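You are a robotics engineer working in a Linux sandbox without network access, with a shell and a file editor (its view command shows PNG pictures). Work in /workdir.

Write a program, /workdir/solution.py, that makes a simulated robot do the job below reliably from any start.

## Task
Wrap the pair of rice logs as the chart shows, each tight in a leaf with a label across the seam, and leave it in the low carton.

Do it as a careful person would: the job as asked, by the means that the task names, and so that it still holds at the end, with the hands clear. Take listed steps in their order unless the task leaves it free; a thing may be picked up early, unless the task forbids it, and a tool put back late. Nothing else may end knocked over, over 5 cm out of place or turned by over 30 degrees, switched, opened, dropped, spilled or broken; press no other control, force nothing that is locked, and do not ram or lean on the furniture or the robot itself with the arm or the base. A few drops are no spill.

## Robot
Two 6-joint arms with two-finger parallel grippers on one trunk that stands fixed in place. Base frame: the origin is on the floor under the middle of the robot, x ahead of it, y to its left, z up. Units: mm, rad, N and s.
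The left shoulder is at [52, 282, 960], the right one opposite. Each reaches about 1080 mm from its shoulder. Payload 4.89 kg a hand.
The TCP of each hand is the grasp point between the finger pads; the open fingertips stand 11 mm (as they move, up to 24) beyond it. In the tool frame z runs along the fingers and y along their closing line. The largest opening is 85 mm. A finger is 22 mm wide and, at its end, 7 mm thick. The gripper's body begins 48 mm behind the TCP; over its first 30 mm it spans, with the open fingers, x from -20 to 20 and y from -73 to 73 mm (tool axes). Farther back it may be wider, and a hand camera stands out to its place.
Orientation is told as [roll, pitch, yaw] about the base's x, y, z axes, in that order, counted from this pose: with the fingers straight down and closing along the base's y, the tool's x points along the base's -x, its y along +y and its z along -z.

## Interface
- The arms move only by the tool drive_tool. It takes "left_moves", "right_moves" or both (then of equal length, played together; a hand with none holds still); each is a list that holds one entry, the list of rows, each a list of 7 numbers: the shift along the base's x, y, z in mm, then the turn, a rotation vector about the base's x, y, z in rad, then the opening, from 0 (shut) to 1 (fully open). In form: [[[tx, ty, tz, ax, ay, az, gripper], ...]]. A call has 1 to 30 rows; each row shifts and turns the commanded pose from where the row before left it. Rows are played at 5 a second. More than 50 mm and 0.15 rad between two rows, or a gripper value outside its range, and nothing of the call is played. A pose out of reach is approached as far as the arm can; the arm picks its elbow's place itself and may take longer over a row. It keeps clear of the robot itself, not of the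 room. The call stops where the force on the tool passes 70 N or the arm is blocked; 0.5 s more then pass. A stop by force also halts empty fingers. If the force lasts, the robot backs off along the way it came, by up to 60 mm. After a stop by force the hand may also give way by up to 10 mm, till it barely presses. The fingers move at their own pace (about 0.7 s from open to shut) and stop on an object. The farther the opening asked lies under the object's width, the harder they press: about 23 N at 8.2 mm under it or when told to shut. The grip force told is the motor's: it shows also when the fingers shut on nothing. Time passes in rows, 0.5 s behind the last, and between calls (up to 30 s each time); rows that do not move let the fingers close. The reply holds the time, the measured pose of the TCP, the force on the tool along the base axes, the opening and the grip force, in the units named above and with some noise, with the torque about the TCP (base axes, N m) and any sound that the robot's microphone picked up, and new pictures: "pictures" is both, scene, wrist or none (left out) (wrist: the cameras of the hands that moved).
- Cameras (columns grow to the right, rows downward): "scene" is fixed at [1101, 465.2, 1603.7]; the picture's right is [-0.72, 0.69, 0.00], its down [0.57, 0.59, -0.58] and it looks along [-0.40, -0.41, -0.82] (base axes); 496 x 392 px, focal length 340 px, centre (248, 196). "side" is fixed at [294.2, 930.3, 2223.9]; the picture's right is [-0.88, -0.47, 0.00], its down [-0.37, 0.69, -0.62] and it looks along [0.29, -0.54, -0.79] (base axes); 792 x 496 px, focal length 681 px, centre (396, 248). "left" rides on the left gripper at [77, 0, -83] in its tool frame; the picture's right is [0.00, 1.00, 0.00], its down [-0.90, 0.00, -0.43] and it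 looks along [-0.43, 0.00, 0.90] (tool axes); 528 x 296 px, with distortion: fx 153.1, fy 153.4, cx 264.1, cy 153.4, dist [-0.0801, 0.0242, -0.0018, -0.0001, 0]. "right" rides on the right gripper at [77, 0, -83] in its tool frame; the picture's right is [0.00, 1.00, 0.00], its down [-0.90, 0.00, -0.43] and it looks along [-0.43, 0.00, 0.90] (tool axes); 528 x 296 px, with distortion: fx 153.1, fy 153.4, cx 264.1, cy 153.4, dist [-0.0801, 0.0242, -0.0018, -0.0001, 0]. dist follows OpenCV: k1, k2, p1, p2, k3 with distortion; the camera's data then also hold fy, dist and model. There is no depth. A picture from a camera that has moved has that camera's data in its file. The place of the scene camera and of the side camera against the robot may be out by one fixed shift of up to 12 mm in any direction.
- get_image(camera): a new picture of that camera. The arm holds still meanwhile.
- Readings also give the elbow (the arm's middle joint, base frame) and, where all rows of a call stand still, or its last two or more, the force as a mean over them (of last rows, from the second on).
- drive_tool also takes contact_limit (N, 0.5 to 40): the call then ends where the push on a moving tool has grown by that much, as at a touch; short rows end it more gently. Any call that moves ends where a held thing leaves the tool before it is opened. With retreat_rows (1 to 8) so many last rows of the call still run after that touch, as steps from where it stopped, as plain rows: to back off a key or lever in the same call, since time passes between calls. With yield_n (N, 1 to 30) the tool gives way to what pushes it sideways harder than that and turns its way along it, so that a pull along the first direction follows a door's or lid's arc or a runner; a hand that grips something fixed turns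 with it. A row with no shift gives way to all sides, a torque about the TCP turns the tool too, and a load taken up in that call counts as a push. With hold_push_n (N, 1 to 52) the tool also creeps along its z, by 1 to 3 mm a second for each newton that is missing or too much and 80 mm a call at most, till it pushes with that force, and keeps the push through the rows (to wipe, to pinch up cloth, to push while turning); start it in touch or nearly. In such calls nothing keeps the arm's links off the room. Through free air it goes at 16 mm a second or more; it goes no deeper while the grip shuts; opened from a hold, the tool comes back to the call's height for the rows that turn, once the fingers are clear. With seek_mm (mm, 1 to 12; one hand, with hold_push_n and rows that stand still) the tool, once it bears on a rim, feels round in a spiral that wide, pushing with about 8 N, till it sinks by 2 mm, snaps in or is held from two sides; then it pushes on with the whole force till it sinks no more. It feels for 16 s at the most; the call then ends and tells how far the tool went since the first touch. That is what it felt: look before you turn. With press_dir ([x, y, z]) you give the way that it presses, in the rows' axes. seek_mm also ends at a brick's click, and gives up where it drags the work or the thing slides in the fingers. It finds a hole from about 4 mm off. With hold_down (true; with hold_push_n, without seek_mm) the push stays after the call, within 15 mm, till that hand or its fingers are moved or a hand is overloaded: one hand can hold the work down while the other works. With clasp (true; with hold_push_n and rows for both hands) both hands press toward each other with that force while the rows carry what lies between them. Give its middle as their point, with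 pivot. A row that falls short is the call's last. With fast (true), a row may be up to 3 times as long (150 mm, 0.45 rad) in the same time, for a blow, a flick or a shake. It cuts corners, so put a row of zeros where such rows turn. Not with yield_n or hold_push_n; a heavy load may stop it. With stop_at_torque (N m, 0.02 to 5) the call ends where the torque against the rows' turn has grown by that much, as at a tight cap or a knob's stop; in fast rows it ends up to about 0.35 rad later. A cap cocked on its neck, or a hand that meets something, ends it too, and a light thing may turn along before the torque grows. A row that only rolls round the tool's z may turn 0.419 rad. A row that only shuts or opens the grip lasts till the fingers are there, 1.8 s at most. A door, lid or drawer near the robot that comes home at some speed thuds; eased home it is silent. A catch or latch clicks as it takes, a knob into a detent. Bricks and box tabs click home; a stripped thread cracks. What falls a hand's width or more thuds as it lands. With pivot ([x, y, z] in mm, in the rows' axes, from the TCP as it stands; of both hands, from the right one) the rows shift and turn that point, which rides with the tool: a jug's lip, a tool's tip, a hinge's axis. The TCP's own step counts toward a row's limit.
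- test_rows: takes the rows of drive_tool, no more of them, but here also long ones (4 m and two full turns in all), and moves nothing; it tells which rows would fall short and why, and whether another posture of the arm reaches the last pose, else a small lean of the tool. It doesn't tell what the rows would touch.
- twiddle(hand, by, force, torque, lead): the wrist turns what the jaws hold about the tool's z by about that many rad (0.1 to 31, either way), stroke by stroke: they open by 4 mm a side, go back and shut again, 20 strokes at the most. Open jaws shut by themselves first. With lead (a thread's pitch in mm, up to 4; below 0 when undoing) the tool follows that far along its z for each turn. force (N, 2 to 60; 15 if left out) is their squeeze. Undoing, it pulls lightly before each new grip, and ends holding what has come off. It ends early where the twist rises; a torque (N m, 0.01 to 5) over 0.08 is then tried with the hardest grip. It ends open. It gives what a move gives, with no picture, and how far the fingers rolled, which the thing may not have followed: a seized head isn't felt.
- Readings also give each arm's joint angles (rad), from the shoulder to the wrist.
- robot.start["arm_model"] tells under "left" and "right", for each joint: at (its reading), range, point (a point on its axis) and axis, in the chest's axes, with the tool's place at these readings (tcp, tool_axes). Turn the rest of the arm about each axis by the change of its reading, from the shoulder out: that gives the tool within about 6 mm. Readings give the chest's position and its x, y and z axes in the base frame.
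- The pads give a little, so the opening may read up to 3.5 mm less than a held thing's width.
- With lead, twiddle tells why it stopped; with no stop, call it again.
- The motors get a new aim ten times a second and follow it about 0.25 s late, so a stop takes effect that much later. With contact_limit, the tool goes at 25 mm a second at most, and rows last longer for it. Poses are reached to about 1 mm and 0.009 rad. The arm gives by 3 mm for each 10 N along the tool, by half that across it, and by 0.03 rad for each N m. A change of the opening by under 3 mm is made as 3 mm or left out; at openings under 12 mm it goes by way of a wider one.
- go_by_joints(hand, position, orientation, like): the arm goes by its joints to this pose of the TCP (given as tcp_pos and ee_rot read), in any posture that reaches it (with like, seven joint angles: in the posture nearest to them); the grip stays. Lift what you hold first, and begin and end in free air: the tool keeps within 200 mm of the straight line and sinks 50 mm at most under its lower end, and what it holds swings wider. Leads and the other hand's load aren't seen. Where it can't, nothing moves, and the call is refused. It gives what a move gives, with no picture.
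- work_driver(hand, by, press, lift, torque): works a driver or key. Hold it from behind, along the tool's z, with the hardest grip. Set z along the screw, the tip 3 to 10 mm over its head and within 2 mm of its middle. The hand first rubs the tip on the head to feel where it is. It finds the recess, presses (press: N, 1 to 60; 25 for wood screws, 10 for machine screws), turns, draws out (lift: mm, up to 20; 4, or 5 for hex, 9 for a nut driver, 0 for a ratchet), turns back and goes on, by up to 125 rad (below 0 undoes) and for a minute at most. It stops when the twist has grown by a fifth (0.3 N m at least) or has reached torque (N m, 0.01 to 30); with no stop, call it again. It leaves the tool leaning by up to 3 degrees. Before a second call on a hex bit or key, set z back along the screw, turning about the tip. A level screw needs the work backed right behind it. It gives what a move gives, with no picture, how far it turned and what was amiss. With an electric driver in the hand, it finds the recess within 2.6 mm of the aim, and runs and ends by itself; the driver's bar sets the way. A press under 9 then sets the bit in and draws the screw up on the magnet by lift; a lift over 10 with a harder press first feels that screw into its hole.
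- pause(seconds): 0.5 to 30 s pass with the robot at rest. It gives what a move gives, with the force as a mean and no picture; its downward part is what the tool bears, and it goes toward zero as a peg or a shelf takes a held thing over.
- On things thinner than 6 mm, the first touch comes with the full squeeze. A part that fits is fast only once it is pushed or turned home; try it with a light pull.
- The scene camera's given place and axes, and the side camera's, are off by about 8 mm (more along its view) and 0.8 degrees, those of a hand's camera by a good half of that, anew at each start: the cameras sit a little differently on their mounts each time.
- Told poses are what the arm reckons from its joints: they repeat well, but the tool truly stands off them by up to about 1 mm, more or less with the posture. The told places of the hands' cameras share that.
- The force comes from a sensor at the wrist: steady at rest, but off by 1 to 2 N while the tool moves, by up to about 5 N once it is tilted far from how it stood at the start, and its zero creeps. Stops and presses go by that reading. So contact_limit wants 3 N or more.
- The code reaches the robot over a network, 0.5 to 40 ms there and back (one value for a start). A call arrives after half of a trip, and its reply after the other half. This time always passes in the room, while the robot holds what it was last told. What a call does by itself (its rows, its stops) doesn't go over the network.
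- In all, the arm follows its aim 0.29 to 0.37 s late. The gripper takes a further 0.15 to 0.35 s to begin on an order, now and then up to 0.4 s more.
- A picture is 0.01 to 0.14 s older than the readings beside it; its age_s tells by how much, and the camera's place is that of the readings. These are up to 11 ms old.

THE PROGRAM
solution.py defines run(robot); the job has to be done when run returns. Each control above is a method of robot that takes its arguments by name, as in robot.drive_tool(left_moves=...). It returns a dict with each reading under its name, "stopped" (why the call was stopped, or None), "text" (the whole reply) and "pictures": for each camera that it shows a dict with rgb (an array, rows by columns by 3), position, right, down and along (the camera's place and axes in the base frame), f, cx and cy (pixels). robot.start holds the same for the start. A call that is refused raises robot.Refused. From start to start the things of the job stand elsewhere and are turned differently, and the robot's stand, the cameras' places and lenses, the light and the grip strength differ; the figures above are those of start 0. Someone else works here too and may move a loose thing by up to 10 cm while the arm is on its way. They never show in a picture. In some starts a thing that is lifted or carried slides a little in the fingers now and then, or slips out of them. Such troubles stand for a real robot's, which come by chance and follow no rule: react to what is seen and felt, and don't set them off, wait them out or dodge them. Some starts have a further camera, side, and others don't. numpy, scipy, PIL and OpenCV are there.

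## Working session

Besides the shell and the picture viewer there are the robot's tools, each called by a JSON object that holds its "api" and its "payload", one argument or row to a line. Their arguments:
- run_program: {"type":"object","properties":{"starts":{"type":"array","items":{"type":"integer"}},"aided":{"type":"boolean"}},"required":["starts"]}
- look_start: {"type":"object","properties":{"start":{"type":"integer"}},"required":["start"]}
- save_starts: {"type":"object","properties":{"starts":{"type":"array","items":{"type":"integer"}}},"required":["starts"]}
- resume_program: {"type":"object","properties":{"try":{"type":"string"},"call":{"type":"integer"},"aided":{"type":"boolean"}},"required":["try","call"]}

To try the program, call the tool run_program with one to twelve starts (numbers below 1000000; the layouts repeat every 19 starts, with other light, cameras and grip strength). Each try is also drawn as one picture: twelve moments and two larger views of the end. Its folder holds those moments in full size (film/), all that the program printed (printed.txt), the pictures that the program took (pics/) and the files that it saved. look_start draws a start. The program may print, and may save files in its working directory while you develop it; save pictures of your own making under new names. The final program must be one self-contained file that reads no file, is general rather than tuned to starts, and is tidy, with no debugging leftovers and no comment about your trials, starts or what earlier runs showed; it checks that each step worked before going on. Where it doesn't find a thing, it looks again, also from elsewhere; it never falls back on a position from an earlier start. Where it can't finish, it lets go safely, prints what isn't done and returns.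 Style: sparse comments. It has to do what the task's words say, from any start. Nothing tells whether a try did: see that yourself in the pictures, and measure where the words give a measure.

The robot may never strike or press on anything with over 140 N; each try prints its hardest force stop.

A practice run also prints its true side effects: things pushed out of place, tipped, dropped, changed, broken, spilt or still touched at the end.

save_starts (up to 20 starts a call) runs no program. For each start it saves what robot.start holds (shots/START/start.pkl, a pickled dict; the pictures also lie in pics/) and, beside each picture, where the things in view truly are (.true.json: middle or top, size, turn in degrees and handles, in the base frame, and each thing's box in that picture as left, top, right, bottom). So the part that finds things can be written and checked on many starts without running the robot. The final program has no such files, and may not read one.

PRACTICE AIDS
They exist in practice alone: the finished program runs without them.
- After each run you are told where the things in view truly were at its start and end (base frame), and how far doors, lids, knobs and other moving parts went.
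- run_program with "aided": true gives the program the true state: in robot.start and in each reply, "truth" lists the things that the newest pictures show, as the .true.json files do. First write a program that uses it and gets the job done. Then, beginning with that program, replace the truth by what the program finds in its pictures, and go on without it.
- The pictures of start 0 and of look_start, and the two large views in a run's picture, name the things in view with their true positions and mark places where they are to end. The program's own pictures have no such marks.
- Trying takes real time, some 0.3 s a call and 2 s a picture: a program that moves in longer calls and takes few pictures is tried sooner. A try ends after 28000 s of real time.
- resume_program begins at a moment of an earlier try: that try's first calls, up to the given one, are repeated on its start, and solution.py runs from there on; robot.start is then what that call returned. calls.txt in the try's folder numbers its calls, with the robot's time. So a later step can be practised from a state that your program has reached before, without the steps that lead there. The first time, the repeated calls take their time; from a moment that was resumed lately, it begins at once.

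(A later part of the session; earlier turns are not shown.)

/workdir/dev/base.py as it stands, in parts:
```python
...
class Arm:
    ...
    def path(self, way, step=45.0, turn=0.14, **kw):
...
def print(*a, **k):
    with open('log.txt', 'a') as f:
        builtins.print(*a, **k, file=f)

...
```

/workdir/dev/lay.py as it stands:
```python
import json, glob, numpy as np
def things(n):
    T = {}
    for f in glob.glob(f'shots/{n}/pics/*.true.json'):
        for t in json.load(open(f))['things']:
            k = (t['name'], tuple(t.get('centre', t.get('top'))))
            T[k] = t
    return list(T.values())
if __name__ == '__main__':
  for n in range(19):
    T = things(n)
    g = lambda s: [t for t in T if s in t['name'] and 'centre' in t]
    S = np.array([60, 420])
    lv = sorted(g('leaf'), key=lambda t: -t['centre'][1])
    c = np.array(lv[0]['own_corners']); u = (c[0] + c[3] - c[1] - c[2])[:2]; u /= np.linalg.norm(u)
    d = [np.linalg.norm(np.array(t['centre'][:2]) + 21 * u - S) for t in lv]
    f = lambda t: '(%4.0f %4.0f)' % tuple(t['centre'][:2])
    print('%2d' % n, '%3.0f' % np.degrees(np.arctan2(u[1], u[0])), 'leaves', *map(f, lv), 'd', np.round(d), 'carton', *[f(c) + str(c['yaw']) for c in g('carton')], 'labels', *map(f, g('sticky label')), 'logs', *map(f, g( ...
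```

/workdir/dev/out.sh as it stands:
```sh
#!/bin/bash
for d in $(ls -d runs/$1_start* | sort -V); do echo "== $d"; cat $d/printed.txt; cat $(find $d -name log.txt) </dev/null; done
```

```bash
cd /workdir; python3 dev/lay.py; cat dev/e11.py; ls shots/0 shots/0/pics; cat shots/0/pics/*scene*.true.json | head -c 5000; dev/out.sh 014 | head -60
```

```text
 0  -4 leaves ( 794  118) ( 785   -2) d [814. 858.] carton ( 732 -216)-65.0 labels ( 892 -253) ( 941 -277) logs ( 785  368) ( 855  371) chart (1075  243)
 1  -6 leaves ( 846   -6) ( 833 -125) d [913. 964.] carton ( 727 -326)-90.0 labels ( 908 -400) ( 957 -423) logs ( 768  198) ( 837  188) chart
 2   0 leaves ( 815   48) ( 816  -72) d [861. 920.] carton ( 735 -308)-106.0 labels ( 990 -289) (1044 -293) logs ( 811  266) ( 878  245) chart
 3 -12 leaves ( 810  235) ( 785  118) d [793. 806.] carton ( 723 -159)-96.0 labels ( 938 -150) ( 992 -156) logs ( 831  481) ( 895  453) chart
 4 -10 leaves ( 806   42) ( 786  -76) d [856. 898.] carton ( 740 -290)-78.0 labels ( 939 -348) ( 993 -351) logs ( 825  235) ( 895  241) chart
 5  -4 leaves ( 829   77) ( 821  -43) d [862. 910.] carton ( 745 -313)-70.0 labels ( 889 -353) ( 940 -370) logs ( 801  337) ( 859  298) chart
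 6  -6 leaves ( 813   70) ( 800  -49) d [850. 895.] carton ( 799 -318)-72.0 labels (1008 -241) (1057 -264) logs ( 736  302) ( 805  315) chart
 7  -7 leaves ( 805  191) ( 790   72) d [800. 829.] carton ( 764 -217)-103.0 labels ( 891 -197) ( 931 -234) logs ( 735  380) ( 802  402) chart
 8 -11 leaves ( 814   79) ( 792  -39) d [848. 884.] carton ( 773 -292)-54.0 labels (1023 -250) (1070 -275) logs ( 793  325) ( 858  301) chart
 9 -11 leaves ( 848  261) ( 825  143) d [825. 834.] carton ( 753  -65)-101.0 labels ( 903 -121) ( 950 -148) logs ( 745  469) ( 813  452) chart
10   7 leaves ( 836  236) ( 851  117) d [817. 866.] carton ( 764 -139)-90.0 labels ( 919 -151) ( 972 -162) logs ( 773  450) ( 843  460) chart
11 -13 leaves ( 810  190) ( 784   73) d [805. 823.] carton ( 787 -223)-104.0 labels ( 962 -196) (1012 -217) logs ( 747  406) ( 816  392) chart
12  12 leaves ( 794   76) ( 818  -41) d [828. 903.] carton ( 743 -251)-64.0 labels ( 910 -309) ( 959 -330) logs ( 711  286) ( 779  303) chart
13   4 leaves ( 781   51) ( 790  -68) d [828. 895.] carton ( 808 -331)-81.0 labels (1013 -251) (1061 -277) logs ( 735  311) ( 801  287) chart
14  12 leaves ( 785   99) ( 810  -18) d [810. 884.] carton ( 736 -224)-89.0 labels ( 886 -259) ( 933 -285) logs ( 702  295) ( 772  293) chart
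15   3 leaves ( 809  287) ( 815  167) d [781. 816.] carton ( 761  -61)-87.0 labels ( 886 -100) ( 930 -131) logs ( 750  493) ( 820  495) chart
16   7 leaves ( 816   67) ( 831  -52) d [852. 921.] carton ( 786 -337)-80.0 labels ( 933 -334) ( 987 -334) logs ( 845  281) ( 915  285) chart
17   1 leaves ( 795  139) ( 797   20) d [806. 857.] carton ( 806 -210)-85.0 labels ( 994 -167) (1037 -199) logs ( 850  381) ( 920  379) chart
18  -1 leaves ( 796  113) ( 795   -7) d [817. 868.] carton ( 756 -277)-128.0 labels ( 922 -238) ( 974 -255) logs ( 808  342) ( 878  345) chart
def run(robot):
    k = variant(robot)
    s = (100, 103, 106)[k % 3]
    high, swing = ((6, 45), (10, 55))[k // 3]
    print(s, high, swing)
    L, Rr, lf = prelude(robot, s, 65)
    fold(L, lf, s); st(L)
    brief(robot, 'right', lf, 'gripped')
    g = side_frame(lf, 75, -12)
    Rr.go(Rr.p - 60 * lf.v + 30 * UP)
    L.path([(L.p + 30 * UP + 10 * lf.u, None), (L.p + 90 * UP + 10 * lf.u, None)], step=15)
    L.path([hold(g, 85, 90, 0)], turn=0.149)
    z = lf.u * np.sin(0.8) - UP * np.cos(0.8)
    Ro = frame(z, -lf.u)
    Rr.path([(lf.P(-40, -100, 120), Ro), (lf.P(-20, -25, 62), Ro)])
    short(robot, 'left', g, 'air')
    L.path([hold(g, 85, 72, 0), hold(g, 62, 66, 0), hold(g, 44, 58, 0), hold(g, 27, 44, 0), hold(g, 15, 28, 0), hold(g, 6, 15, 0), hold(g, 0, high, 0)], step=8)
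    short(robot, 'right', g, 'laid')
    L.path([hold(g, 0, high, swing)], turn=0.1); st(L)
    short(robot, 'right', g, 'swung')
    L.path([hold(g, -3, 3, 45), hold(g, -5, -0.3, 43)], step=2); st(L)
    short(robot, 'right', g, 'down')
    L.path([hold(g, -22, -0.3, 43)], step=3); st(L)
    short(robot, 'right', g, 'drawn')
    let_go(L, g)
    short(robot, 'right', g, 'free')
    x = -21
    L.path([(*hold(g, x, 45, 0), 48 / 85), hold(g, x, 15, 0, 48), hold(g, x, 0, 0, 48)], step=15)
    L.go(g=33 / 85); st(L)
    L.path([rolled(g, x, p) for p in (0, 7, 14, 21, 28, 35, 43)], turn=0.149); st(L)
    let_go(L, g)
    short(robot, 'right', g, 'free')
shots/0:
pics
start.pkl

shots/0/pics:
000_left.json
000_left.png
000_left.true.json
000_right.json
000_right.png
000_right.true.json
000_scene.json
000_scene.png
000_scene.true.json
000_side.json
000_side.png
000_side.true.json
{"time_s": 0.0, "things": [{"name": "low carton", "top": [732.0, -216.0, 744.0], "size": [160.0, 130.0], "yaw": -65.0}, {"name": "long banana leaf", "centre": [794.0, 118.0, 765.0], "corners": [[874.0, 77.0, 765.0], [879.0, 146.0, 765.0], [714.0, 159.0, 765.0], [709.0, 89.0, 765.0]], "top_z": 766.0, "own_corners": [[879.0, 146.0, 765.0], [714.0, 159.0, 765.0], [709.0, 89.0, 765.0], [874.0, 77.0, 765.0]], "lies_open": 1.0, "box": [207, 208, 268, 258]}, {"name": "long banana leaf", "centre": [785.0, -2.0, 765.0], "corners": [[865.0, -43.0, 765.0], [870.0, 27.0, 765.0], [705.0, 39.0, 765.0], [700.0, -30.0, 765.0]], "top_z": 766.0, "own_corners": [[870.0, 27.0, 765.0], [705.0, 39.0, 765.0], [700.0, -30.0, 765.0], [865.0, -43.0, 765.0]], "lies_open": 1.0, "box": [183, 183, 242, 228]}, {"name": "sticky rice log", "centre": [785.0, 368.0, 760.0], "size": [33.0, 58.0, 33.0], "yaw": 2.0, "tilt": 0, "foot_top_z":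 [744.0, 777.0], "box": [298, 283, 320, 305]}, {"name": "sticky rice log", "centre": [855.0, 371.0, 760.0], "size": [33.0, 58.0, 33.0], "yaw": 2.0, "tilt": 0, "foot_top_z": [744.0, 777.0], "box": [280, 302, 303, 326]}, {"name": "sticky label", "centre": [892.0, -253.0, 834.0], "corners": [[896.0, -276.0, 858.0], [913.0, -243.0, 809.0], [888.0, -230.0, 809.0], [871.0, -263.0, 858.0]], "top_z": 858.0, "own_corners": [[871.0, -263.0, 858.0], [896.0, -276.0, 858.0], [913.0, -243.0, 809.0], [888.0, -230.0, 809.0]], "lies_open": 0.73, "box": [121, 151, 136, 173]}, {"name": "sticky label", "centre": [941.0, -277.0, 834.0], "corners": [[945.0, -300.0, 858.0], [961.0, -267.0, 809.0], [936.0, -254.0, 809.0], [920.0, -288.0, 858.0]], "top_z": 858.0, "own_corners": [[920.0, -288.0, 858.0], [945.0, -300.0, 858.0], [961.0, -267.0, 809.0], [936.0, -254.0, 809.0]], "lies_open": 0.7, "box": [102, 155, 118, 177]}, {"name": "small blue tray", "centre": [820.0, 370.0, 745.0], "size": [150.0, 170.0, 11.0], "yaw": -88.0, "tilt": 0, "foot_top_z": [740.0, 751.0], "box": [256, 265, 341, 351]}, {"name": "wrapping board", "centre": [817.0, 56.0, 752.0], "size": [270.0, 180.0, 25.0], "yaw": -94.0, "tilt": 0, "foot_top_z": [740.0, 765.0], "box": [166, 179, 272, 280]}, {"name": "low carton", "centre": [732.0, -216.0, 760.0], "size": [170.0, 140.0, 40.0], "yaw": -65.0, "tilt": 0, "foot_top_z": [740.0, 780.0], "box": [148, 132, 215, 184]}, {"name": "wrapping chart", "centre": [1075.0, 243.0, 873.0], "size": [420.0, 193.0, 265.0], "yaw": -90.0, "tilt": 0, "foot_top_z": [740.0, 1005.0], "box": [80, 249, 280, 392]}]}== runs/014_start0
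105 26
   t 23 F [0.2 0.1 0.6] w 35.3 gf 4.9    t 42 F [ 0.9 -0.2 -2.1] w 42.2 gf 0.1 tucked  in (-22 34 1)(-20 -36 0) out (28 40 0)(30 -30 0) top 36 log (-20 0 18) yaw -1 box 47
   t 46 F [-0.9  1.2  0.9] w 35.6 gf 5.2    t 48 F [ 0.6  0.1 -0.7] w 35.3 gf 4.3 rolled 1  in (-18 34 7)(-16 -36 4) out (27 39 0)(29 -30 0) top 36 log (-1 -0 18) yaw -11 box 33
   t 55 F [-1.1  1.4  1.2] w 35.6 gf 4.6    t 57 F [0.1 0.1 0.7] w 35.3 gf 4.5 rolled 17  in (-3 33 24)(-4 -37 20) out (26 39 0)(29 -30 0) top 36 log (16 -1 18) yaw 0 box 47
   t 70 F [-1.1  0.9  0.6] w 36.0 gf 6.3 lifted T 23  in (-41 32 74)(-40 -37 71) out (-14 39 37)(-11 -31 35) top 91 log (-20 -1 73) yaw 0 box 46
   t 81 F [-1.6 -1.5 -2.2] w 1.3 gf 22.2 label down  in (-41 32 74)(-40 -37 71) out (-14 39 36)(-11 -31 35) top 91 log (-20 -1 73) yaw 0 box 46 label (36 14 12)(37 -15 12)(-22 -14 0)(-22 14 0)
touch  in (-27 32 44)(-27 -38 41) out (-1 38 7)(2 -31 5) top 61 log (-7 -2 43) yaw 0 box 46 label (37 14 12)(37 -14 12)(-22 -14 0)(-22 14 0)
   t 86 F [-1.5  0.   0.4] w 35.6 gf 4.8 down  in (-40 32 20)(-40 -38 17) out (-4 38 1)(-1 -31 0) top 37 log (-20 -2 19) yaw 0 box 46 label (36 14 12)(37 -14 12)(-23 -15 1)(-23 13 1)
   t 87 F [-1.3 -1.9  0.6] w 36.0 gf 6.1 pinned  in (-28 32 28)(-30 -38 25) out (-4 38 0)(-2 -31 0) top 38 log (-12 -2 18) yaw 0 box 46 label (36 14 12)(37 -14 12)(-23 -15 3)(-23 13 3)
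   t 89 F [-0.7 -0.4 -3. ] w 14.5 gf 0.1 opened  in (-30 33 28)(-30 -38 25) out (-5 39 0)(-2 -31 0) top 38 log (-13 -1 18) yaw 0 box 46 label (32 14 20)(33 -14 20)(-23 -15 3)(-23 14 3)
   t 90 F [-1.5 -1.1 -2.8] w 14.5 gf 0.1 pull  in (-30 33 28)(-30 -38 25) out (-5 39 0)(-2 -31 0) top 38 log (-13 -1 18) yaw 0 box 46 label (32 15 21)(33 -13 20)(-23 -15 3)(-24 13 3)
   t 92 F [-0.9 -0.9 -2.3] w 14.5 gf 0.1 pull  in (-30 33 28)(-30 -38 25) out (-5 39 0)(-2 -31 0) top 38 log (-13 -1 18) yaw 0 box 46 label (37 14 0)(38 -14 0)(-23 -15 3)(-24 13 3)
   t 93 F [-0.6 -1.  -2.5] w 14.5 gf 0.1 pull  in (-30 33 28)(-30 -38 25) out (-5 39 0)(-2 -31 0) top 38 log (-13 -1 18) yaw 0 box 46 label (37 14 0)(38 -14 0)(-23 -15 3)(-24 13 3)
   t 94 F [-1.6 -1.  -1.8] w 14.5 gf 0.0 pull  in (-30 33 28)(-30 -38 25) out (-5 39 0)(-2 -31 0) top 38 log (-13 -1 18) yaw 0 box 46 label (37 14 0)(38 -14 0)(-23 -15 3)(-24 13 3)
   t 97 F [-0.3  0.3 -0.8] w 35.6 gf 5.0 over  in (-4 32 36)(-6 -38 36) out (-8 38 0)(-5 -31 0) top 39 log (0 -2 18) yaw 0 box 35 label (34 15 1)(36 -13 1)(-19 -15 15)(-19 13 16)
free  in (-3 31 36)(-5 -38 34) out (-10 39 0)(-5 -31 0) top 37 log (1 -2 18) yaw 0 box 38 label (34 15 0)(36 -13 0)(-19 -15 16)(-19 13 17)
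== runs/014_start19
130 24
   t 23 F [0.1 0.3 0.2] w 35.2 gf 8.1    t 42 F [ 0.5  2.4 -0.9] w 42.5 gf 0.0 tucked  in (-19 35 1)(-21 -35 1) out (31 34 0)(29 -36 0) top 36 log (-20 -1 18) yaw -1 box 47
   t 47 F [ 0.5 -1.   0.9] w 35.2 gf 5.0    t 49 F [0.  2.7 2.3] w 35.2 gf 4.3 rolled 5  in (-16 34 9)(-18 -36 6) out (30 35 0)(28 -36 0) top 36 log (0 -1 18) yaw 14 box 34
   t 56 F [-0.4 -0.8  1.1] w 35.2 gf 5.1    t 58 F [0.6 2.  2.1] w 34.8 gf 4.2 rolled 25  in (2 34 25)(-0 -35 24) out (30 34 0)(28 -36 0) top 36 log (20 -1 18) yaw 0 box 47
   t 72 F [ 0.2 -0.7  2. ] w 34.5 gf 9.3 STOP left stopped in row 4 (left hand): the held thing left the tool; the commanded pose is now the measured one
lifted T 15  in (5 35 23)(3 -35 22) out (30 34 0)(28 -36 0) top 35 log (27 0 17) yaw 0 box 47
   t 82 F [ 1.2 -2.5  1.5] w 1.5 gf 25.8 label down  in (-12 35 9)(-14 -34 5) out (30 34 0)(27 -35 0) top 37 log (6 -0 17) yaw -2 box 35 label (34 11 12)(34 -16 12)(2 -16 39)(2 12 39)
touch  in (-13 35 6)(-14 -34 3) out (30 34 1)(27 -35 2) top 36 log (5 0 18) yaw 0 box 35 label (34 11 12)(33 -17 12)(2 -16 40)(3 12 40)
   t 87 F [-0.1 -2.1  1.1] w 34.0 gf 0.4 down  in (-13 35 6)(-14 -34 3) out (30 34 1)(27 -35 2) top 36 log (5 0 18) yaw -3 box 35 label (34 11 12)(33 -17 12)(2 -16 40)(3 12 40)
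   t 89 F [0.6 0.7 5.2] w 37.2 gf 0.9 pinned  in (-13 35 4)(-14 -34 2) out (30 34 3)(28 -35 3) top 36 log (3 -0 18) yaw 0 box 37 label (34 11 12)(34 -16 12)(-2 -16 37)(-1 12 37)
   t 91 F [ 1.1 -1.5  0.4] w 14.0 gf 0.1 opened  in (-13 35 4)(-14 -34 2) out (30 34 5)(27 -35 4) top 36 log (3 -0 18) yaw 0 box 38 label (31 11 22)(30 -18 22)(-3 -16 37)(-2 12 37)
   t 92 F [ 1.1 -0.4 -0.5] w 14.5 gf 0.1 pull  in (-13 35 4)(-14 -34 2) out (30 34 4)(28 -35 3) top 36 log (3 -0 18) yaw 0 box 37 label (35 12 24)(34 -16 23)(-2 -16 37)(-1 12 37)
   t 94 F [ 1.8 -0.6 -0.5] w 14.5 gf 0.2 pull  in (-13 35 4)(-14 -34 2) out (30 34 4)(28 -35 3) top 36 log (3 -0 18) yaw 0 box 37 label (40 12 26)(39 -16 25)(-2 -16 37)(-1 12 37)
   t 95 F [ 1.7  0.4 -0.2] w 14.5 gf 0.0 pull  in (-13 35 4)(-14 -34 2) out (30 34 4)(28 -35 3) top 36 log (3 -0 18) yaw 0 box 37 label (44 11 28)(44 -17 28)(-2 -16 36)(-1 12 37)
   t 97 F [ 1.1  0.3 -1. ] w 14.5 gf 0.0 pull  in (-13 35 4)(-14 -34 2) out (30 34 4)(28 -35 3) top 36 log (3 -0 18) yaw 0 box 37 label (50 12 30)(50 -16 30)(-2 -16 36)(-1 12 37)
   t 100 F [1.4 2.4 5.3] w 38.8 gf 0.1 over  in (-8 35 14)(-10 -34 12) out (31 34 0)(28 -35 0) top 37 log (12 0 18) yaw 0 box 41 label (111 11 69)(110 -17 69)(81 -16 59)(81 12 59)
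SHORT left [789.7 126.5 802.9] [791.  128.2 806.8]
free  in (1 36 22)(-2 -34 20) out (31 34 0)(28 -35 0) top 36 log (22 -0 18) yaw 0 box 47 label (108 12 66)(108 -16 65)(107 -19 99)(107 10 99)
== runs/014_start38
105 22
   t 23 F [0.2 0.1 2.7] w 35.2 gf 7.2    t 43 F [1.2 0.6 0.8] w 42.4 gf 0.0 tucked  in (-20 33 1)(-19 -37 0) out (29 39 0)(31 -31 0) top 36 log (-20 -1 18) yaw 0 box 47
   t 47 F [ 0.6  0.4 -0.3] w 35.2 gf 3.8    t 49 F [-1.  -0.2  3.7] w 34.8 gf 3.0 rolled 1  in (-16 33 8)(-15 -37 4) out (29 39 0)(30 -31 1) top 36 log (0 -1 18) yaw 4 box 33
   t 56 F [ 0.3  0.3 -0.1] w 35.6 gf 4.2    t 58 F [ 0.7 -0.3  1.7] w 35.2 gf 3.3 rolled 17  in (-2 33 24)(-4 -37 20) out (27 38 0)(29 -31 0) top 35 log (16 -1 18) yaw 0 box 47
   t 71 F [ 0.   0.4 -0.4] w 36.0 gf 6.0 lifted T 23  in (-40 33 74)(-40 -36 71) out (-12 39 38)(-9 -31 37) top 91 log (-21 -0 73) yaw 0 box 46
   t 82 F [ 1.2  0.7 -1.1] w 1.2 gf 22.0 label down  in (-40 33 75)(-41 -37 71) out (-12 39 38)(-9 -31 38) top 91 log (-21 -0 73) yaw 0 box 46 label (42 14 13)(41 -15 13)(-18 -14 0)(-18 14 0)
touch  in (-26 32 45)(-26 -37 41) out (2 39 8)(4 -32 8) top 61 log (-7 -1 43) yaw 0 box 46 label (42 14 13)(42 -13 13)(-18 -14 0)(-17 14 0)
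   t 87 F [ 0.1  0.1 -1.3] w 35.6 gf 5.1 down  in (-40 32 21)(-40 -37 18) out (-3 39 2)(-2 -31 1) top 38 log (-20 -1 19) yaw 0 box 47 label (42 14 13)(42 -13 13)(-18 -14 1)(-18 14 1)
   t 88 F [-0.5 -1.3 -0.2] w 36.0 gf 6.2 pinned  in (-29 33 28)(-31 -37 25) out (-3 39 0)(-2 -31 0) top 37 log (-12 -0 18) yaw 0 box 46 label (42 14 13)(41 -14 13)(-18 -13 1)(-19 15 1)
   t 90 F [ 1.7  0.8 -2.2] w 14.4 gf 0.1 opened  in (-29 33 28)(-31 -37 25) out (-4 38 0)(-3 -32 0) top 37 log (-12 -0 18) yaw 0 box 46 label (38 13 21)(38 -14 21)(-19 -13 1)(-20 15 1)
   t 92 F [ 1.1  1.5 -1.9] w 14.4 gf 0.1 pull  in (-29 33 28)(-31 -37 25) out (-4 38 0)(-3 -32 0) top 37 log (-12 -0 18) yaw 0 box 46 label (38 15 21)(38 -14 21)(-19 -13 1)(-20 15 1)
   t 93 F [ 1.6  0.7 -1.3] w 14.4 gf 0.1 pull  in (-29 33 28)(-31 -37 25) out (-4 38 0)(-3 -32 0) top 37 log (-14 -0 18) yaw 0 box 46 label (42 15 0)(42 -13 0)(-19 -13 1)(-20 15 1)
   t 94 F [ 1.7  0.5 -1. ] w 14.4 gf 0.2 pull  in (-29 33 28)(-31 -37 25) out (-4 38 0)(-3 -32 0) top 37 log (-14 -0 18) yaw 0 box 46 label (42 15 0)(42 -13 0)(-19 -13 1)(-20 15 1)
   t 96 F [ 2.2  0.9 -1.4] w 14.4 gf 0.0 pull  in (-29 33 28)(-31 -37 25) out (-4 38 0)(-3 -32 0) top 37 log (-14 -0 18) yaw 0 box 46 label (42 15 0)(42 -13 0)(-19 -13 1)(-20 15 1)
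   t 99 F [0.7 0.3 0.9] w 36.0 gf 5.3 over  in (-2 33 36)(-6 -38 35) out (-6 38 0)(-5 -32 0) top 37 log (1 -0 18) yaw 0 box 35 label (41 14 0)(40 -14 0)(-16 -13 11)(-16 14 11)
free  in (-2 32 35)(-6 -38 34) out (-6 38 0)(-5 -32 0) top 36 log (1 -0 18) yaw 0 box 35 label (41 13 0)(40 -14 0)(-17 -14 10)(-17 14 11)
== runs/014_start76
130 28
   t 24 F [ 0.  -0.1  0.3] w 34.8 gf 5.2    t 43 F [ 1.2  0.5 -0.7] w 42.4 gf 0.0 tucked  in (-133 33 -20)(-124 -35 -25) out (27 41 0)(30 -30 0) top 1 log (-31 0 17) yaw 0 box 33
   t 48 F [-1.4 -1.  -0.6] w 33.5 gf 0.1    t 50 F [ 1.4 -0.6 -0.3] w 33.5 gf 0.1 rolled 5  in (-133 33 -19)(-124 -35 -25) out (28 40 0)(30 -30 0) top 2 log (10 -0 17) yaw 67 box 33
   t 57 F [-1.7 -2.2  2.3] w 34.0 gf 2.3    t 60 F [0.6 1.1 0.1] w 33.5 gf 0.3 rolled 25  in (-133 33 -19)(-124 -35 -25) out (27 41 0)(30 -30 0) top 2 log (20 0 17) yaw 0 box 46
   t 73 F [-1.  -0.5 -0.5] w 33.5 gf 0.0 lifted T 15  in (-133 33 -19)(-124 -35 -25) out (27 41 0)(30 -30 0) top 2 log (26 1 17) yaw 0 box 46
   t 84 F [ 0.3 -0.1  1. ] w 1.2 gf 28.7 label down  in (-133 33 -19)(-124 -35 -25) out (26 40 0)(30 -30 0) top 2 log (2 -0 17) yaw 0 box 47 label (28 15 12)(28 -13 12)(19 -14 24)(19 14 24)
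```

View /workdir/start0/pics/000_side.png

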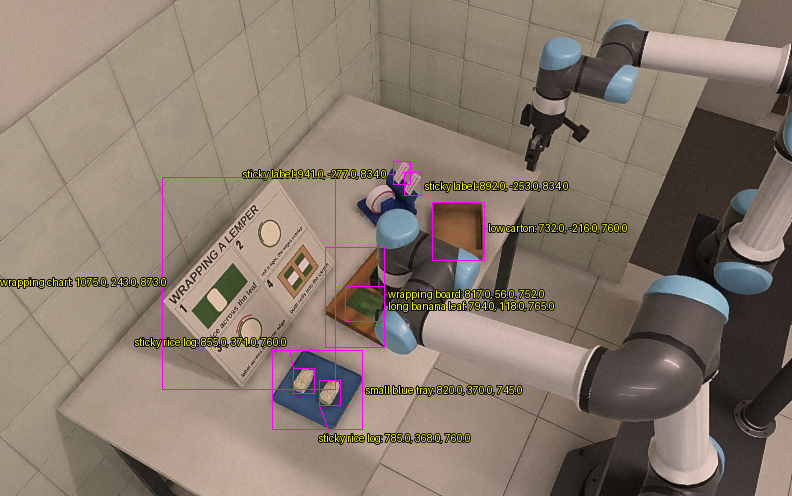

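View /workdir/start0/pics/000_left.png

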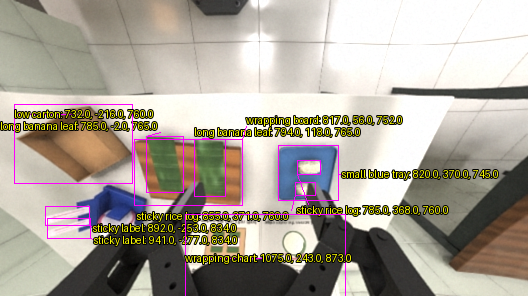

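```bash
cd /workdir; python3 - <<'E'
import pickle, numpy as np
for n in (0,1,5):
    s=pickle.load(open(f'shots/{n}/start.pkl','rb'))
    if n==0:
        print(list(s.keys()))
        print({k:(v if k!='rgb' else v.shape) for k,v in s['pictures']['left'].items()})
    for a in ('left','right'):
        m=s['arm_model'][a]
        print(n,a,s['chest position'],s['chest axes'], s[a+'_tcp_pos'])
        if n==0:
          for i in range(len(m['at'])): print('  ',m['at'][i],m['range'][i],m['point'][i],m['axis'][i])
          print('  ',m['tcp'],m['tool_axes'])
E
cat dev/e13.py; dev/out.sh 015 | cut -c1-150
```

```text
['stopped', 'text', 't', 'left_tcp_pos', 'left_ee_rot', 'left_ft_force', 'left_torque', 'left_gripper_width', 'left_gripper_force', 'left_joint angles', 'left_elbow', 'right_tcp_pos', 'right_ee_rot', 'right_ft_force', 'right_torque', 'right_gripper_width', 'right_gripper_force', 'right_joint angles', 'right_elbow', 'chest position', 'chest axes', 'pictures', 'arm_model']
{'position': array([ 592.2,  250.2, 1093.5]), 'right': array([ 0.0014,  1.    , -0.0016]), 'down': array([ 9.023e-01, -7.000e-04,  4.311e-01]), 'along': array([ 0.4311, -0.0021, -0.9023]), 'f': 153.1, 'cx': 264.1, 'cy': 153.4, 'fy': 153.4, 'dist': array([-0.0801,  0.0242, -0.0018, -0.0001,  0.    ]), 'model': 'radial', 'age_s': 0.1, 'rgb': (296, 528, 3)}
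0 left [0.0, 0.1, 960.0] [[1.0, -0.0004, 0.0], [0.0004, 1.0, 0.0], [0.0, 0.0, 1.0]] [669.3, 249.1, 1011.0]
   0.05934 [-2.96706, 2.96706] [60.0, 420.0, 0.0] [0.0, 0.0, -1.0]
   0.33929 [-1.65806, 1.95477] [51.8, 282.2, 0.0] [0.0593, 0.9982, 0.0]
   0.0 [0.0, 0.0] [51.8, 282.2, 0.0] [0.0, 0.0, 0.0]
   1.50988 [0.03491, 2.86234] [200.8, 404.6, 400.8] [0.0593, 0.9982, 0.0]
   1.84865 [-1.15192, 4.76475] [577.0, 382.3, 293.1] [-0.0593, -0.9982, 0.0]
   1.56975 [-2.96706, 2.96706] [569.5, 255.5, 293.1] [0.9982, -0.0593, -0.0005]
   0.05829 [-3.05433, 3.05433] [669.2, 249.4, 193.0] [0.0006, 0.001, 1.0]
   [669.2, 249.3, 51.0] [[-1.0, 0.0011, 0.0006], [0.0011, 1.0, -0.001], [-0.0006, -0.001, -1.0]]
0 right [0.0, 0.1, 960.0] [[1.0, -0.0004, 0.0], [0.0004, 1.0, 0.0], [0.0, 0.0, 1.0]] [560.3, -245.3, 1100.2]
   0.08081 [-2.96706, 2.96706] [60.0, -420.0, 0.0] [0.0, 0.0, 1.0]
   0.05568 [-1.65806, 1.95477] [48.9, -282.5, 0.0] [-0.0807, 0.9967, 0.0]
   0.0 [0.0, 0.0] [48.9, -282.5, 0.0] [0.0, 0.0, 0.0]
   1.62281 [0.03491, 2.86234] [83.0, -411.1, 424.3] [-0.0807, 0.9967, 0.0]
   1.67691 [-1.15192, 4.76475] [471.4, -379.7, 382.3] [0.0807, -0.9967, 0.0]
   1.57097 [-2.96706, 2.96706] [461.2, -253.1, 382.3] [-0.9967, -0.0807, 0.0014]
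   0.08133 [-3.05433, 3.05433] [560.7, -245.1, 282.1] [-0.0014, -0.0004, -1.0]
   [560.5, -245.1, 140.1] [[-1.0, 0.0006, 0.0014], [0.0006, 1.0, -0.0004], [-0.0014, -0.0004, -1.0]]
1 left [-0.1, 0.1, 960.1] [[1.0, 0.0, 0.0], [0.0, 1.0, 0.0], [0.0, 0.0, 1.0]] [544.4, 133.3, 1096.6]
1 right [-0.1, 0.1, 960.1] [[1.0, 0.0, 0.0], [0.0, 1.0, 0.0], [0.0, 0.0, 1.0]] [477.0, -372.7, 1089.6]
5 left [0.1, 0.1, 959.7] [[1.0, 0.0, 0.0], [0.0, 1.0, 0.0], [0.0, 0.0, 1.0]] [394.7, 595.7, 1068.0]
5 right [0.1, 0.1, 959.7] [[1.0, 0.0, 0.0], [0.0, 1.0, 0.0], [0.0, 0.0, 1.0]] [578.1, -312.3, 1027.4]
def run(robot):
    k = variant(robot)
    s = {0: 108, 1: 114, 2: 120, 4: 108, 5: 114, 6: 120}[k]
    L = Arm(robot, 'left')
    leaves = [Leaf(t) for t in sorted(truth(robot.start, 'leaf'), key=lambda t: -t['centre'][1])]
    for i, (lf, xy) in enumerate(zip(leaves, ((785, 368), (855, 371)))):
        push = (i + k // 3) % 2
        print('s', s, 'push', push)
        place(L, xy, lf, s)
        fold(L, lf, s, side=-1); st(L)
        g = roll_frame(lf.P(s), np.degrees(lf.yaw))
        line(robot, 'left', g, 'gripped')
        g = roll_frame(lf.P(80, 20), -105)
        L.path([(L.p + 30 * UP + 10 * lf.u, None), (L.p + 90 * UP + 10 * lf.u, None)], step=15)
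        L.path([grasp(g, 85, 90, 0)], turn=0.149)
        line(robot, 'left', g, 'air')
        L.path([grasp(g, *w) for w in ((85, 72, 0), (62, 66, 0), (44, 58, 0), (27, 44, 0), (15, 28, 8), (6, 19, 28), (0, 14, 50))], step=8, turn=0.1)
        line(robot, 'left', g, 'swung')
        L.path([grasp(g, -2, 7, 48), grasp(g, -3, 2.7, 45), grasp(g, -5, -0.5, 43)], step=2)
        line(robot, 'left', g, 'down')
        L.path([grasp(g, -22, -0.5, 43)], step=3); st(L)
        line(robot, 'left', g, 'drawn')
        if push:
            push_off(L, g, -21)
        else:
            free(L, g)
        line(robot, 'left', g, 'free')
== runs/015_start0
s 108 push 0
[Fz0 w34.6 g4] gripped   in(20/20 h2 b0) out(57/58 h0 b0) top 35 log(1 0 h17) box 34
air       in(102/108 h93 b-3) out(63/67 h16 b5) top 125 log(84 -1 h108) box 33
swung     in(-1/5 h6 b-2) out(38/43 h0 b6) top 52 log(-1 -0 h32) box 47
down      in(-9/-5 h0 b-3) out(35/40 h0 b7) top 37 log(-6 1 h18) box 46
[Fz2 w35.3 g5] drawn     in(-24/-21 h0 b-3) out(25/29 h0 b7) top 37 log(-22 -0 h18) box 46
free      in(-24/-21 h0 b-3) out(25/29 h0 b7) top 36 log(-19 0 h17) box 47
s 108 push 1
[Fz0 w34.6 g4] gripped   in(19/20 h2 b0) out(57/57 h0 b-0) top 35 log(1 1 h17) box 33
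air       in(102/106 h92 b-4) out(62/67 h16 b4) top 125 log(83 -2 h107) box 34
swung     in(-1/4 h4 b-2) out(38/42 h0 b5) top 51 log(-2 -0 h31) box 47
down      in(-9/-6 h0 b-3) out(37/40 h0 b5) top 37 log(-7 -0 h18) box 46
[Fz1 w35.3 g5] drawn     in(-25/-21 h0 b-3) out(26/29 h1 b5) top 37 log(-22 -1 h18) box 46
free      in(-130/-127 h34 b-3) out(26/29 h0 b5) top 35 log(-33 -0 h17) box 33
== runs/015_start19
s 114 push 0
[Fz0 w34.8 g8] gripped   in(23/24 h1 b1) out(51/52 h0 b0) top 35 log(-0 1 h17) box 34
air       in(106/108 h92 b-1) out(77/78 h20 b1) top 126 log(86 0 h108) box 33
swung     in(1/3 h4 b-1) out(39/38 h0 b1) top 52 log(1 0 h32) box 47
down      in(-6/-7 h1 b-0) out(35/34 h0 b1) top 38 log(-4 1 h18) box 46
[Fz1 w35.5 g9] drawn     in(-18/-18 h1 b-0) out(28/27 h0 b1) top 38 log(-21 1 h18) box 46
free      in(-20/-20 h1 b-0) out(28/27 h0 b1) top 36 log(-18 1 h17) box 47
s 114 push 1
[Fz0 w34.8 g5] gripped   in(21/20 h1 b-1) out(51/51 h0 b-0) top 35 log(-1 -1 h17) box 34
air       in(106/110 h92 b-2) out(81/85 h20 b6) top 126 log(86 -0 h108) box 34
swung     in(0/7 h4 b-2) out(37/41 h0 b6) top 52 log(1 1 h31) box 47
down      in(-6/-3 h0 b-2) out(36/39 h0 b6) top 38 log(-3 0 h18) box 46
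[Fz1 w35.2 g10] drawn     in(-22/-20 h0 b-2) out(28/30 h0 b5) top 38 log(-19 0 h18) box 46
free      in(-128/-125 h35 b-2) out(27/30 h0 b5) top 37 log(-30 0 h17) box 33
== runs/015_start38
s 120 push 0
[Fz3 w35.2 g7] gripped   in(28/26 h1 b-2) out(45/46 h0 b0) top 35 log(1 0 h17) box 34
air       in(106/107 h90 b-5) out(81/86 h22 b6) top 125 log(85 -1 h107) box 33
swung     in(-2/4 h2 b-4) out(29/31 h0 b3) top 52 log(-0 0 h31) box 47
down      in(-9/-6 h0 b-4) out(27/29 h0 b4) top 38 log(-4 0 h18) box 46
[Fz4 w35.6 g7] drawn     in(-22/-21 h0 b-4) out(25/27 h0 b4) top 38 log(-21 -0 h18) box 46
free      in(-22/-22 h0 b-5) out(25/27 h0 b4) top 36 log(-18 -0 h18) box 47
s 120 push 1
[Fz3 w34.8 g5] gripped   in(19/20 h2 b-2) out(45/46 h0 b0) top 35 log(1 -0 h17) box 33
air       in(104/106 h94 b-3) out(75/78 h17 b6) top 126 log(85 0 h108) box 34
swung     in(1/5 h6 b-3) out(41/43 h0 b3) top 51 log(0 0 h31) box 47
down      in(-5/-4 h0 b-2) out(40/39 h0 b3) top 37 log(-4 1 h18) box 46
[Fz4 w35.6 g6] drawn     in(-22/-20 h0 b-2) out(29/30 h0 b4) top 37 log(-20 1 h18) box 46
free      in(-129/-127 h34 b2) out(29/30 h0 b4) top 35 log(-30 2 h17) box 34
== runs/015_start76
s 108 push 1
[Fz-0 w34.8 g6] gripped   in(20/23 h1 b2) out(57/58 h0 b0) top 35 log(-0 0 h17) box 34
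air       in(104/107 h92 b-2) out(62/66 h18 b1) top 126 log(84 -1 h108) box 34
swung     in(-2/3 h4 b-1) out(38/39 h0 b2) top 52 log(-1 -0 h32) box 47
down      in(-8/-7 h1 b-2) out(37/38 h0 b2) top 38 log(-5 -0 h18) box 46
[Fz2 w35.2 g7] drawn     in(-25/-24 h1 b-1) out(25/26 h0 b2) top 38 log(-23 -1 h18) box 46
free      in(-25/-24 h1 b-1) out(25/26 h0 b2) top 37 log(-19 -1 h17) box 47
s 108 push 0
[Fz0 w34.8 g6] gripped   in(18/19 h13 b-2) out(57/58 h0 b1) top 35 log(-0 2 h17) box 33
air       in(-122/-143 h0 b-21) out(34/14 h-3 b-70) top 6 log(-76 -41 h17) box 46
SHORT left [779.3   1.6 810.9] [779.    3.7 816.3]
swung     in(10/14 h17 b-5) out(53/55 h0 b4) top 53 log(-1 0 h33) box 46
SHORT left [781.1   8.3 798.4] [781.2  10.  803.6]
down      in(8/11 h4 b-4) out(54/56 h0 b4) top 38 log(-5 -0 h19) box 45
SHORT left [785.5  24.7 798.4] [785.5  26.6 803.7]
[Fz-0 w35.2 g7] drawn     in(-9/-6 h4 b-5) out(38/41 h0 b5) top 38 log(-21 -0 h19) box 45
SHORT left [785.5  24.7 798.4] [785.5  26.6 803.8]
SHORT left [777.4  -5.3 826.7] [777.1  -3.8 832.4]
free      in(-87/-81 h68 b2) out(38/41 h0 b5) top 70 log(-30 0 h17) box 34
== runs/015_start95
s 114 push 1
[Fz2 w35.1 g7] gripped   in(25/25 h1 b-0) out(51/52 h0 b0) top 35 log(-0 1 h17) box 33
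air       in(105/108 h90 b-2) out(76/77 h20 b3) top 125 log(86 0 h108) box 33
swung     in(-2/3 h2 b-2) out(35/37 h0 b4) top 51 log(-0 0 h31) box 47
down      in(-7/-7 h0 b-2) out(31/33 h0 b5) top 39 log(-4 0 h18) box 46
[Fz0 w35.1 g9] drawn     in(-21/-21 h0 b-2) out(25/27 h0 b4) top 38 log(-21 -0 h18) box 46
free      in(-19/-19 h9 b-2) out(25/27 h0 b4) top 36 log(-2 -0 h18) box 34
s 114 push 0
[Fz0 w34.7 g7] gripped   in(22/22 h1 b-0) out(51/51 h0 b-0) top 35 log(-0 -1 h17) box 34
air       in(108/111 h92 b-2) out(79/82 h18 b3) top 126 log(86 -0 h108) box 33
swung     in(0/6 h4 b-0) out(37/37 h0 b3) top 52 log(1 1 h32) box 47
down      in(-6/-5 h0 b-1) out(35/35 h0 b3) top 38 log(-4 0 h18) box 46
[Fz0 w35.1 g8] drawn     in(-22/-22 h1 b-2) out(28/28 h0 b3) top 38 log(-20 -0 h18) box 46
free      in(-21/-21 h1 b-1) out(28/28 h0 b3) top 36 log(-16 0 h17) box 47
== runs/015_start114
s 120 push 0
STOP left stopped in row 1 (left hand): the held thing left the tool; the commanded pose is now the measured one
[Fz0 w33.5 g0] gripped   in(50/52 h2 b1) out(54/54 h0 b-1) top 20
air       in(-1/67 h0 b-66) out(-32/38 h0 b96) top 1
swung     in(-1/67 h0 b-66) out(-32/38 h0 b96) top 1
down      in(-1/67 h0 b-66) out(-32/38 h0 b96) top 1
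[Fz1 w33.5 g0] drawn     in(-1/67 h0 b-66) out(-32/38 h0 b96) top 1
free      in(1/70 h0 b-66) out(-30/39 h0 b96) top 2
s 120 push 1
STOP left stopped in row 1 (left hand): the held thing left the tool; the commanded pose is now the measured one
[Fz1 w32.8 g0] gripped   in(51/53 h2 b0) out(53/53 h0 b-0) top 20
air       in(-2/68 h0 b-68) out(-32/37 h0 b95) top 2
swung     in(-2/68 h0 b-68) out(-32/37 h0 b95) top 2
down      in(-2/67 h0 b-68) out(-32/37 h0 b95) top 2
[Fz1 w32.8 g0] drawn     in(-2/68 h0 b-68) out(-32/37 h0 b95) top 2
free      in(12/80 h0 b-66) out(-23/45 h0 b95) top 2
```

```bash
cd /workdir; python3 - <<'E'
import sys; sys.path.insert(0,'dev')
from lay import things
import numpy as np, glob
for n in sorted(int(d.split('/')[-1]) for d in glob.glob('shots/*')):
    T=things(n)
    b=[t for t in T if 'board' in t['name']]
    lb=[t for t in T if 'sticky label' in t['name']]
    out=[]
    for t in lb:
        c=np.array(t['own_corners']); d=(c[2]+c[3]-c[0]-c[1])/2
        out.append((round(np.degrees(np.arctan2(d[1],d[0]))), c[0][2], c[2][2]))
    print(n,[t['foot_top_z'] for t in b], out, sorted(set(t['name'] for t in T)) if n<1 else len(set(t['name'] for t in T)))
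E
ls runs | head -30; ls runs/014_start0/pics; cat dev/mont.py
```

```text
0 [[740.0, 765.0]] [(63, np.float64(858.0), np.float64(809.0)), (64, np.float64(858.0), np.float64(809.0))] ['long banana leaf', 'low carton', 'small blue tray', 'sticky label', 'sticky rice log', 'wrapping board', 'wrapping chart']
1 [] [(64, np.float64(858.0), np.float64(809.0)), (65, np.float64(858.0), np.float64(809.0))] 5
2 [] [(86, np.float64(858.0), np.float64(809.0)), (85, np.float64(858.0), np.float64(809.0))] 4
3 [[740.0, 765.0]] [(84, np.float64(858.0), np.float64(809.0)), (83, np.float64(858.0), np.float64(809.0))] 5
4 [] [(85, np.float64(858.0), np.float64(809.0)), (87, np.float64(858.0), np.float64(809.0))] 4
5 [] [(71, np.float64(858.0), np.float64(809.0)), (72, np.float64(858.0), np.float64(809.0))] 5
6 [[740.0, 765.0]] [(64, np.float64(858.0), np.float64(809.0)), (64, np.float64(858.0), np.float64(809.0))] 6
7 [[740.0, 765.0]] [(48, np.float64(858.0), np.float64(809.0)), (48, np.float64(858.0), np.float64(809.0))] 7
8 [[740.0, 765.0]] [(61, np.float64(858.0), np.float64(809.0)), (62, np.float64(858.0), np.float64(809.0))] 6
9 [[740.0, 765.0]] [(60, np.float64(858.0), np.float64(809.0)), (59, np.float64(858.0), np.float64(809.0))] 6
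10 [[740.0, 765.0]] [(79, np.float64(858.0), np.float64(809.0)), (79, np.float64(858.0), np.float64(809.0))] 6
11 [[740.0, 765.0]] [(68, np.float64(858.0), np.float64(809.0)), (68, np.float64(858.0), np.float64(809.0))] 6
12 [[740.0, 765.0]] [(66, np.float64(858.0), np.float64(809.0)), (67, np.float64(858.0), np.float64(809.0))] 6
13 [[740.0, 765.0]] [(62, np.float64(858.0), np.float64(809.0)), (61, np.float64(858.0), np.float64(809.0))] 6
14 [] [(61, np.float64(858.0), np.float64(809.0)), (61, np.float64(858.0), np.float64(809.0))] 6
15 [[740.0, 765.0]] [(55, np.float64(858.0), np.float64(809.0)), (55, np.float64(858.0), np.float64(809.0))] 6
16 [] [(90, np.float64(858.0), np.float64(809.0)), (90, np.float64(858.0), np.float64(809.0))] 5
17 [[740.0, 765.0]] [(54, np.float64(858.0), np.float64(809.0)), (53, np.float64(858.0), np.float64(809.0))] 6
18 [[740.0, 765.0]] [(72, np.float64(858.0), np.float64(809.0)), (72, np.float64(858.0), np.float64(809.0))] 7
19 [[740.0, 765.0]] [(63, np.float64(858.0), np.float64(809.0)), (64, np.float64(858.0), np.float64(809.0))] 7
38 [[740.0, 765.0]] [(63, np.float64(858.0), np.float64(809.0)), (64, np.float64(858.0), np.float64(809.0))] 6
57 [[740.0, 765.0]] [(63, np.float64(858.0), np.float64(809.0)), (64, np.float64(858.0), np.float64(809.0))] 7
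76 [[740.0, 765.0]] [(63, np.float64(858.0), np.float64(809.0)), (64, np.float64(858.0), np.float64(809.0))] 6
95 [] [(63, np.float64(858.0), np.float64(809.0)), (64, np.float64(858.0), np.float64(809.0))] 4
114 [[740.0, 765.0]] [(63, np.float64(858.0), np.float64(809.0)), (64, np.float64(858.0), np.float64(809.0))] 7
133 [[740.0, 765.0]] [(63, np.float64(858.0), np.float64(809.0)), (64, np.float64(858.0), np.float64(809.0))] 8
152 [] [(63, np.float64(858.0), np.float64(809.0)), (64, np.float64(858.0), np.float64(809.0))] 4
002_start0
003_start0
004_start0
005_start0
006_start0
007_start0
008_start0
009_start0
009_start19
009_start38
011_start0
011_start19
011_start38
011_start57
011_start76
011_start95
012_start0
012_start19
012_start38
012_start57
012_start76
012_start95
013_start0
013_start19
013_start38
013_start57
013_start76
013_start95
014_start0
014_start114
000_left.json
000_left.png
000_right.json
000_right.png
000_scene.json
000_scene.png
000_side.json
000_side.png
025_left.json
025_left.png
032_left.json
032_left.png
040_left.json
040_left.png
050_left.json
050_left.png
054_right.json
054_right.png
057_right.json
057_right.png
059_right.json
059_right.png
061_right.json
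061_right.png
065_right.json
065_right.png
067_right.json
067_right.png
069_right.json
069_right.png
071_right.json
071_right.png
074_right.json
074_right.png
077_right.json
077_right.png
081_left.json
081_left.png
import sys, cv2, glob, numpy as np
# usage: mont.py out scale cols files...
out, sc, cols = sys.argv[1], float(sys.argv[2]), int(sys.argv[3])
ims=[]
for f in sys.argv[4:]:
    crop=None
    if ':' in f:
        f,c=f.split(':'); crop=list(map(int,c.split(',')))
    im=cv2.imread(f)
    if crop: im=im[crop[1]:crop[3],crop[0]:crop[2]]
    im=cv2.resize(im,None,fx=sc,fy=sc,interpolation=cv2.INTER_CUBIC)
    cv2.putText(im,'/'.join(f.split('/')[-3::2]),(4,14),0,0.45,(0,0,255),1)
    ims.append(im)
h=max(i.shape[0] for i in ims); w=max(i.shape[1] for i in ims)
ims=[cv2.copyMakeBorder(i,0,h-i.shape[0]+2,0,w-i.shape[1]+2,0) for i in ims]
while len(ims)%cols: ims.append(np.zeros_like(ims[0]))
cv2.imwrite(out,np.vstack([np.hstack(ims[i:i+cols]) for i in range(0,len(ims),cols)]))
```

```bash
cd /workdir; python3 dev/mont.py tmp/a.png 1 3 $(for n in 0 1 2 3 5 7 9 11 13 15 17 18; do echo shots/$n/pics/000_right.png; done); python3 - <<'E'
import sys; sys.path.insert(0,'dev')
from lay import things
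print([t for t in things(133) if 'leaf' not in t['name'] and 'label' != t['name'][-5:] and 'log' not in t['name']])
E
```

```text
[{'name': 'low carton', 'top': [732.0, -216.0, 744.0], 'size': [160.0, 130.0], 'yaw': -65.0}, {'name': 'low carton', 'centre': [732.0, -216.0, 760.0], 'size': [170.0, 140.0, 40.0], 'yaw': -65.0, 'tilt': 0, 'foot_top_z': [740.0, 780.0], 'box': [-27, 83, 118, 173]}, {'name': 'small blue tray', 'centre': [820.0, 370.0, 745.0], 'size': [150.0, 170.0, 11.0], 'yaw': -88.0, 'tilt': 0, 'foot_top_z': [740.0, 751.0], 'box': [269, 130, 331, 190]}, {'name': 'wrapping board', 'centre': [817.0, 56.0, 752.0], 'size': [270.0, 180.0, 25.0], 'yaw': -94.0, 'tilt': 0, 'foot_top_z': [740.0, 765.0], 'box': [118, 124, 232, 195]}, {'name': 'label holder', 'centre': [947.0, -204.0, 791.0], 'size': [128.0, 127.0, 102.0], 'yaw': -27.0, 'tilt': 0, 'foot_top_z': [740.0, 842.0], 'box': [55, 175, 137, 229]}, {'name': 'wrapping chart', 'centre': [1075.0, 243.0, 873.0], 'size': [420.0, 193.0, 265.0], 'yaw': -90.0, 'tilt': 0, 'foot_top_z': [740.0, 1005.0], 'box': [162, 205, 341, 306]}]
```

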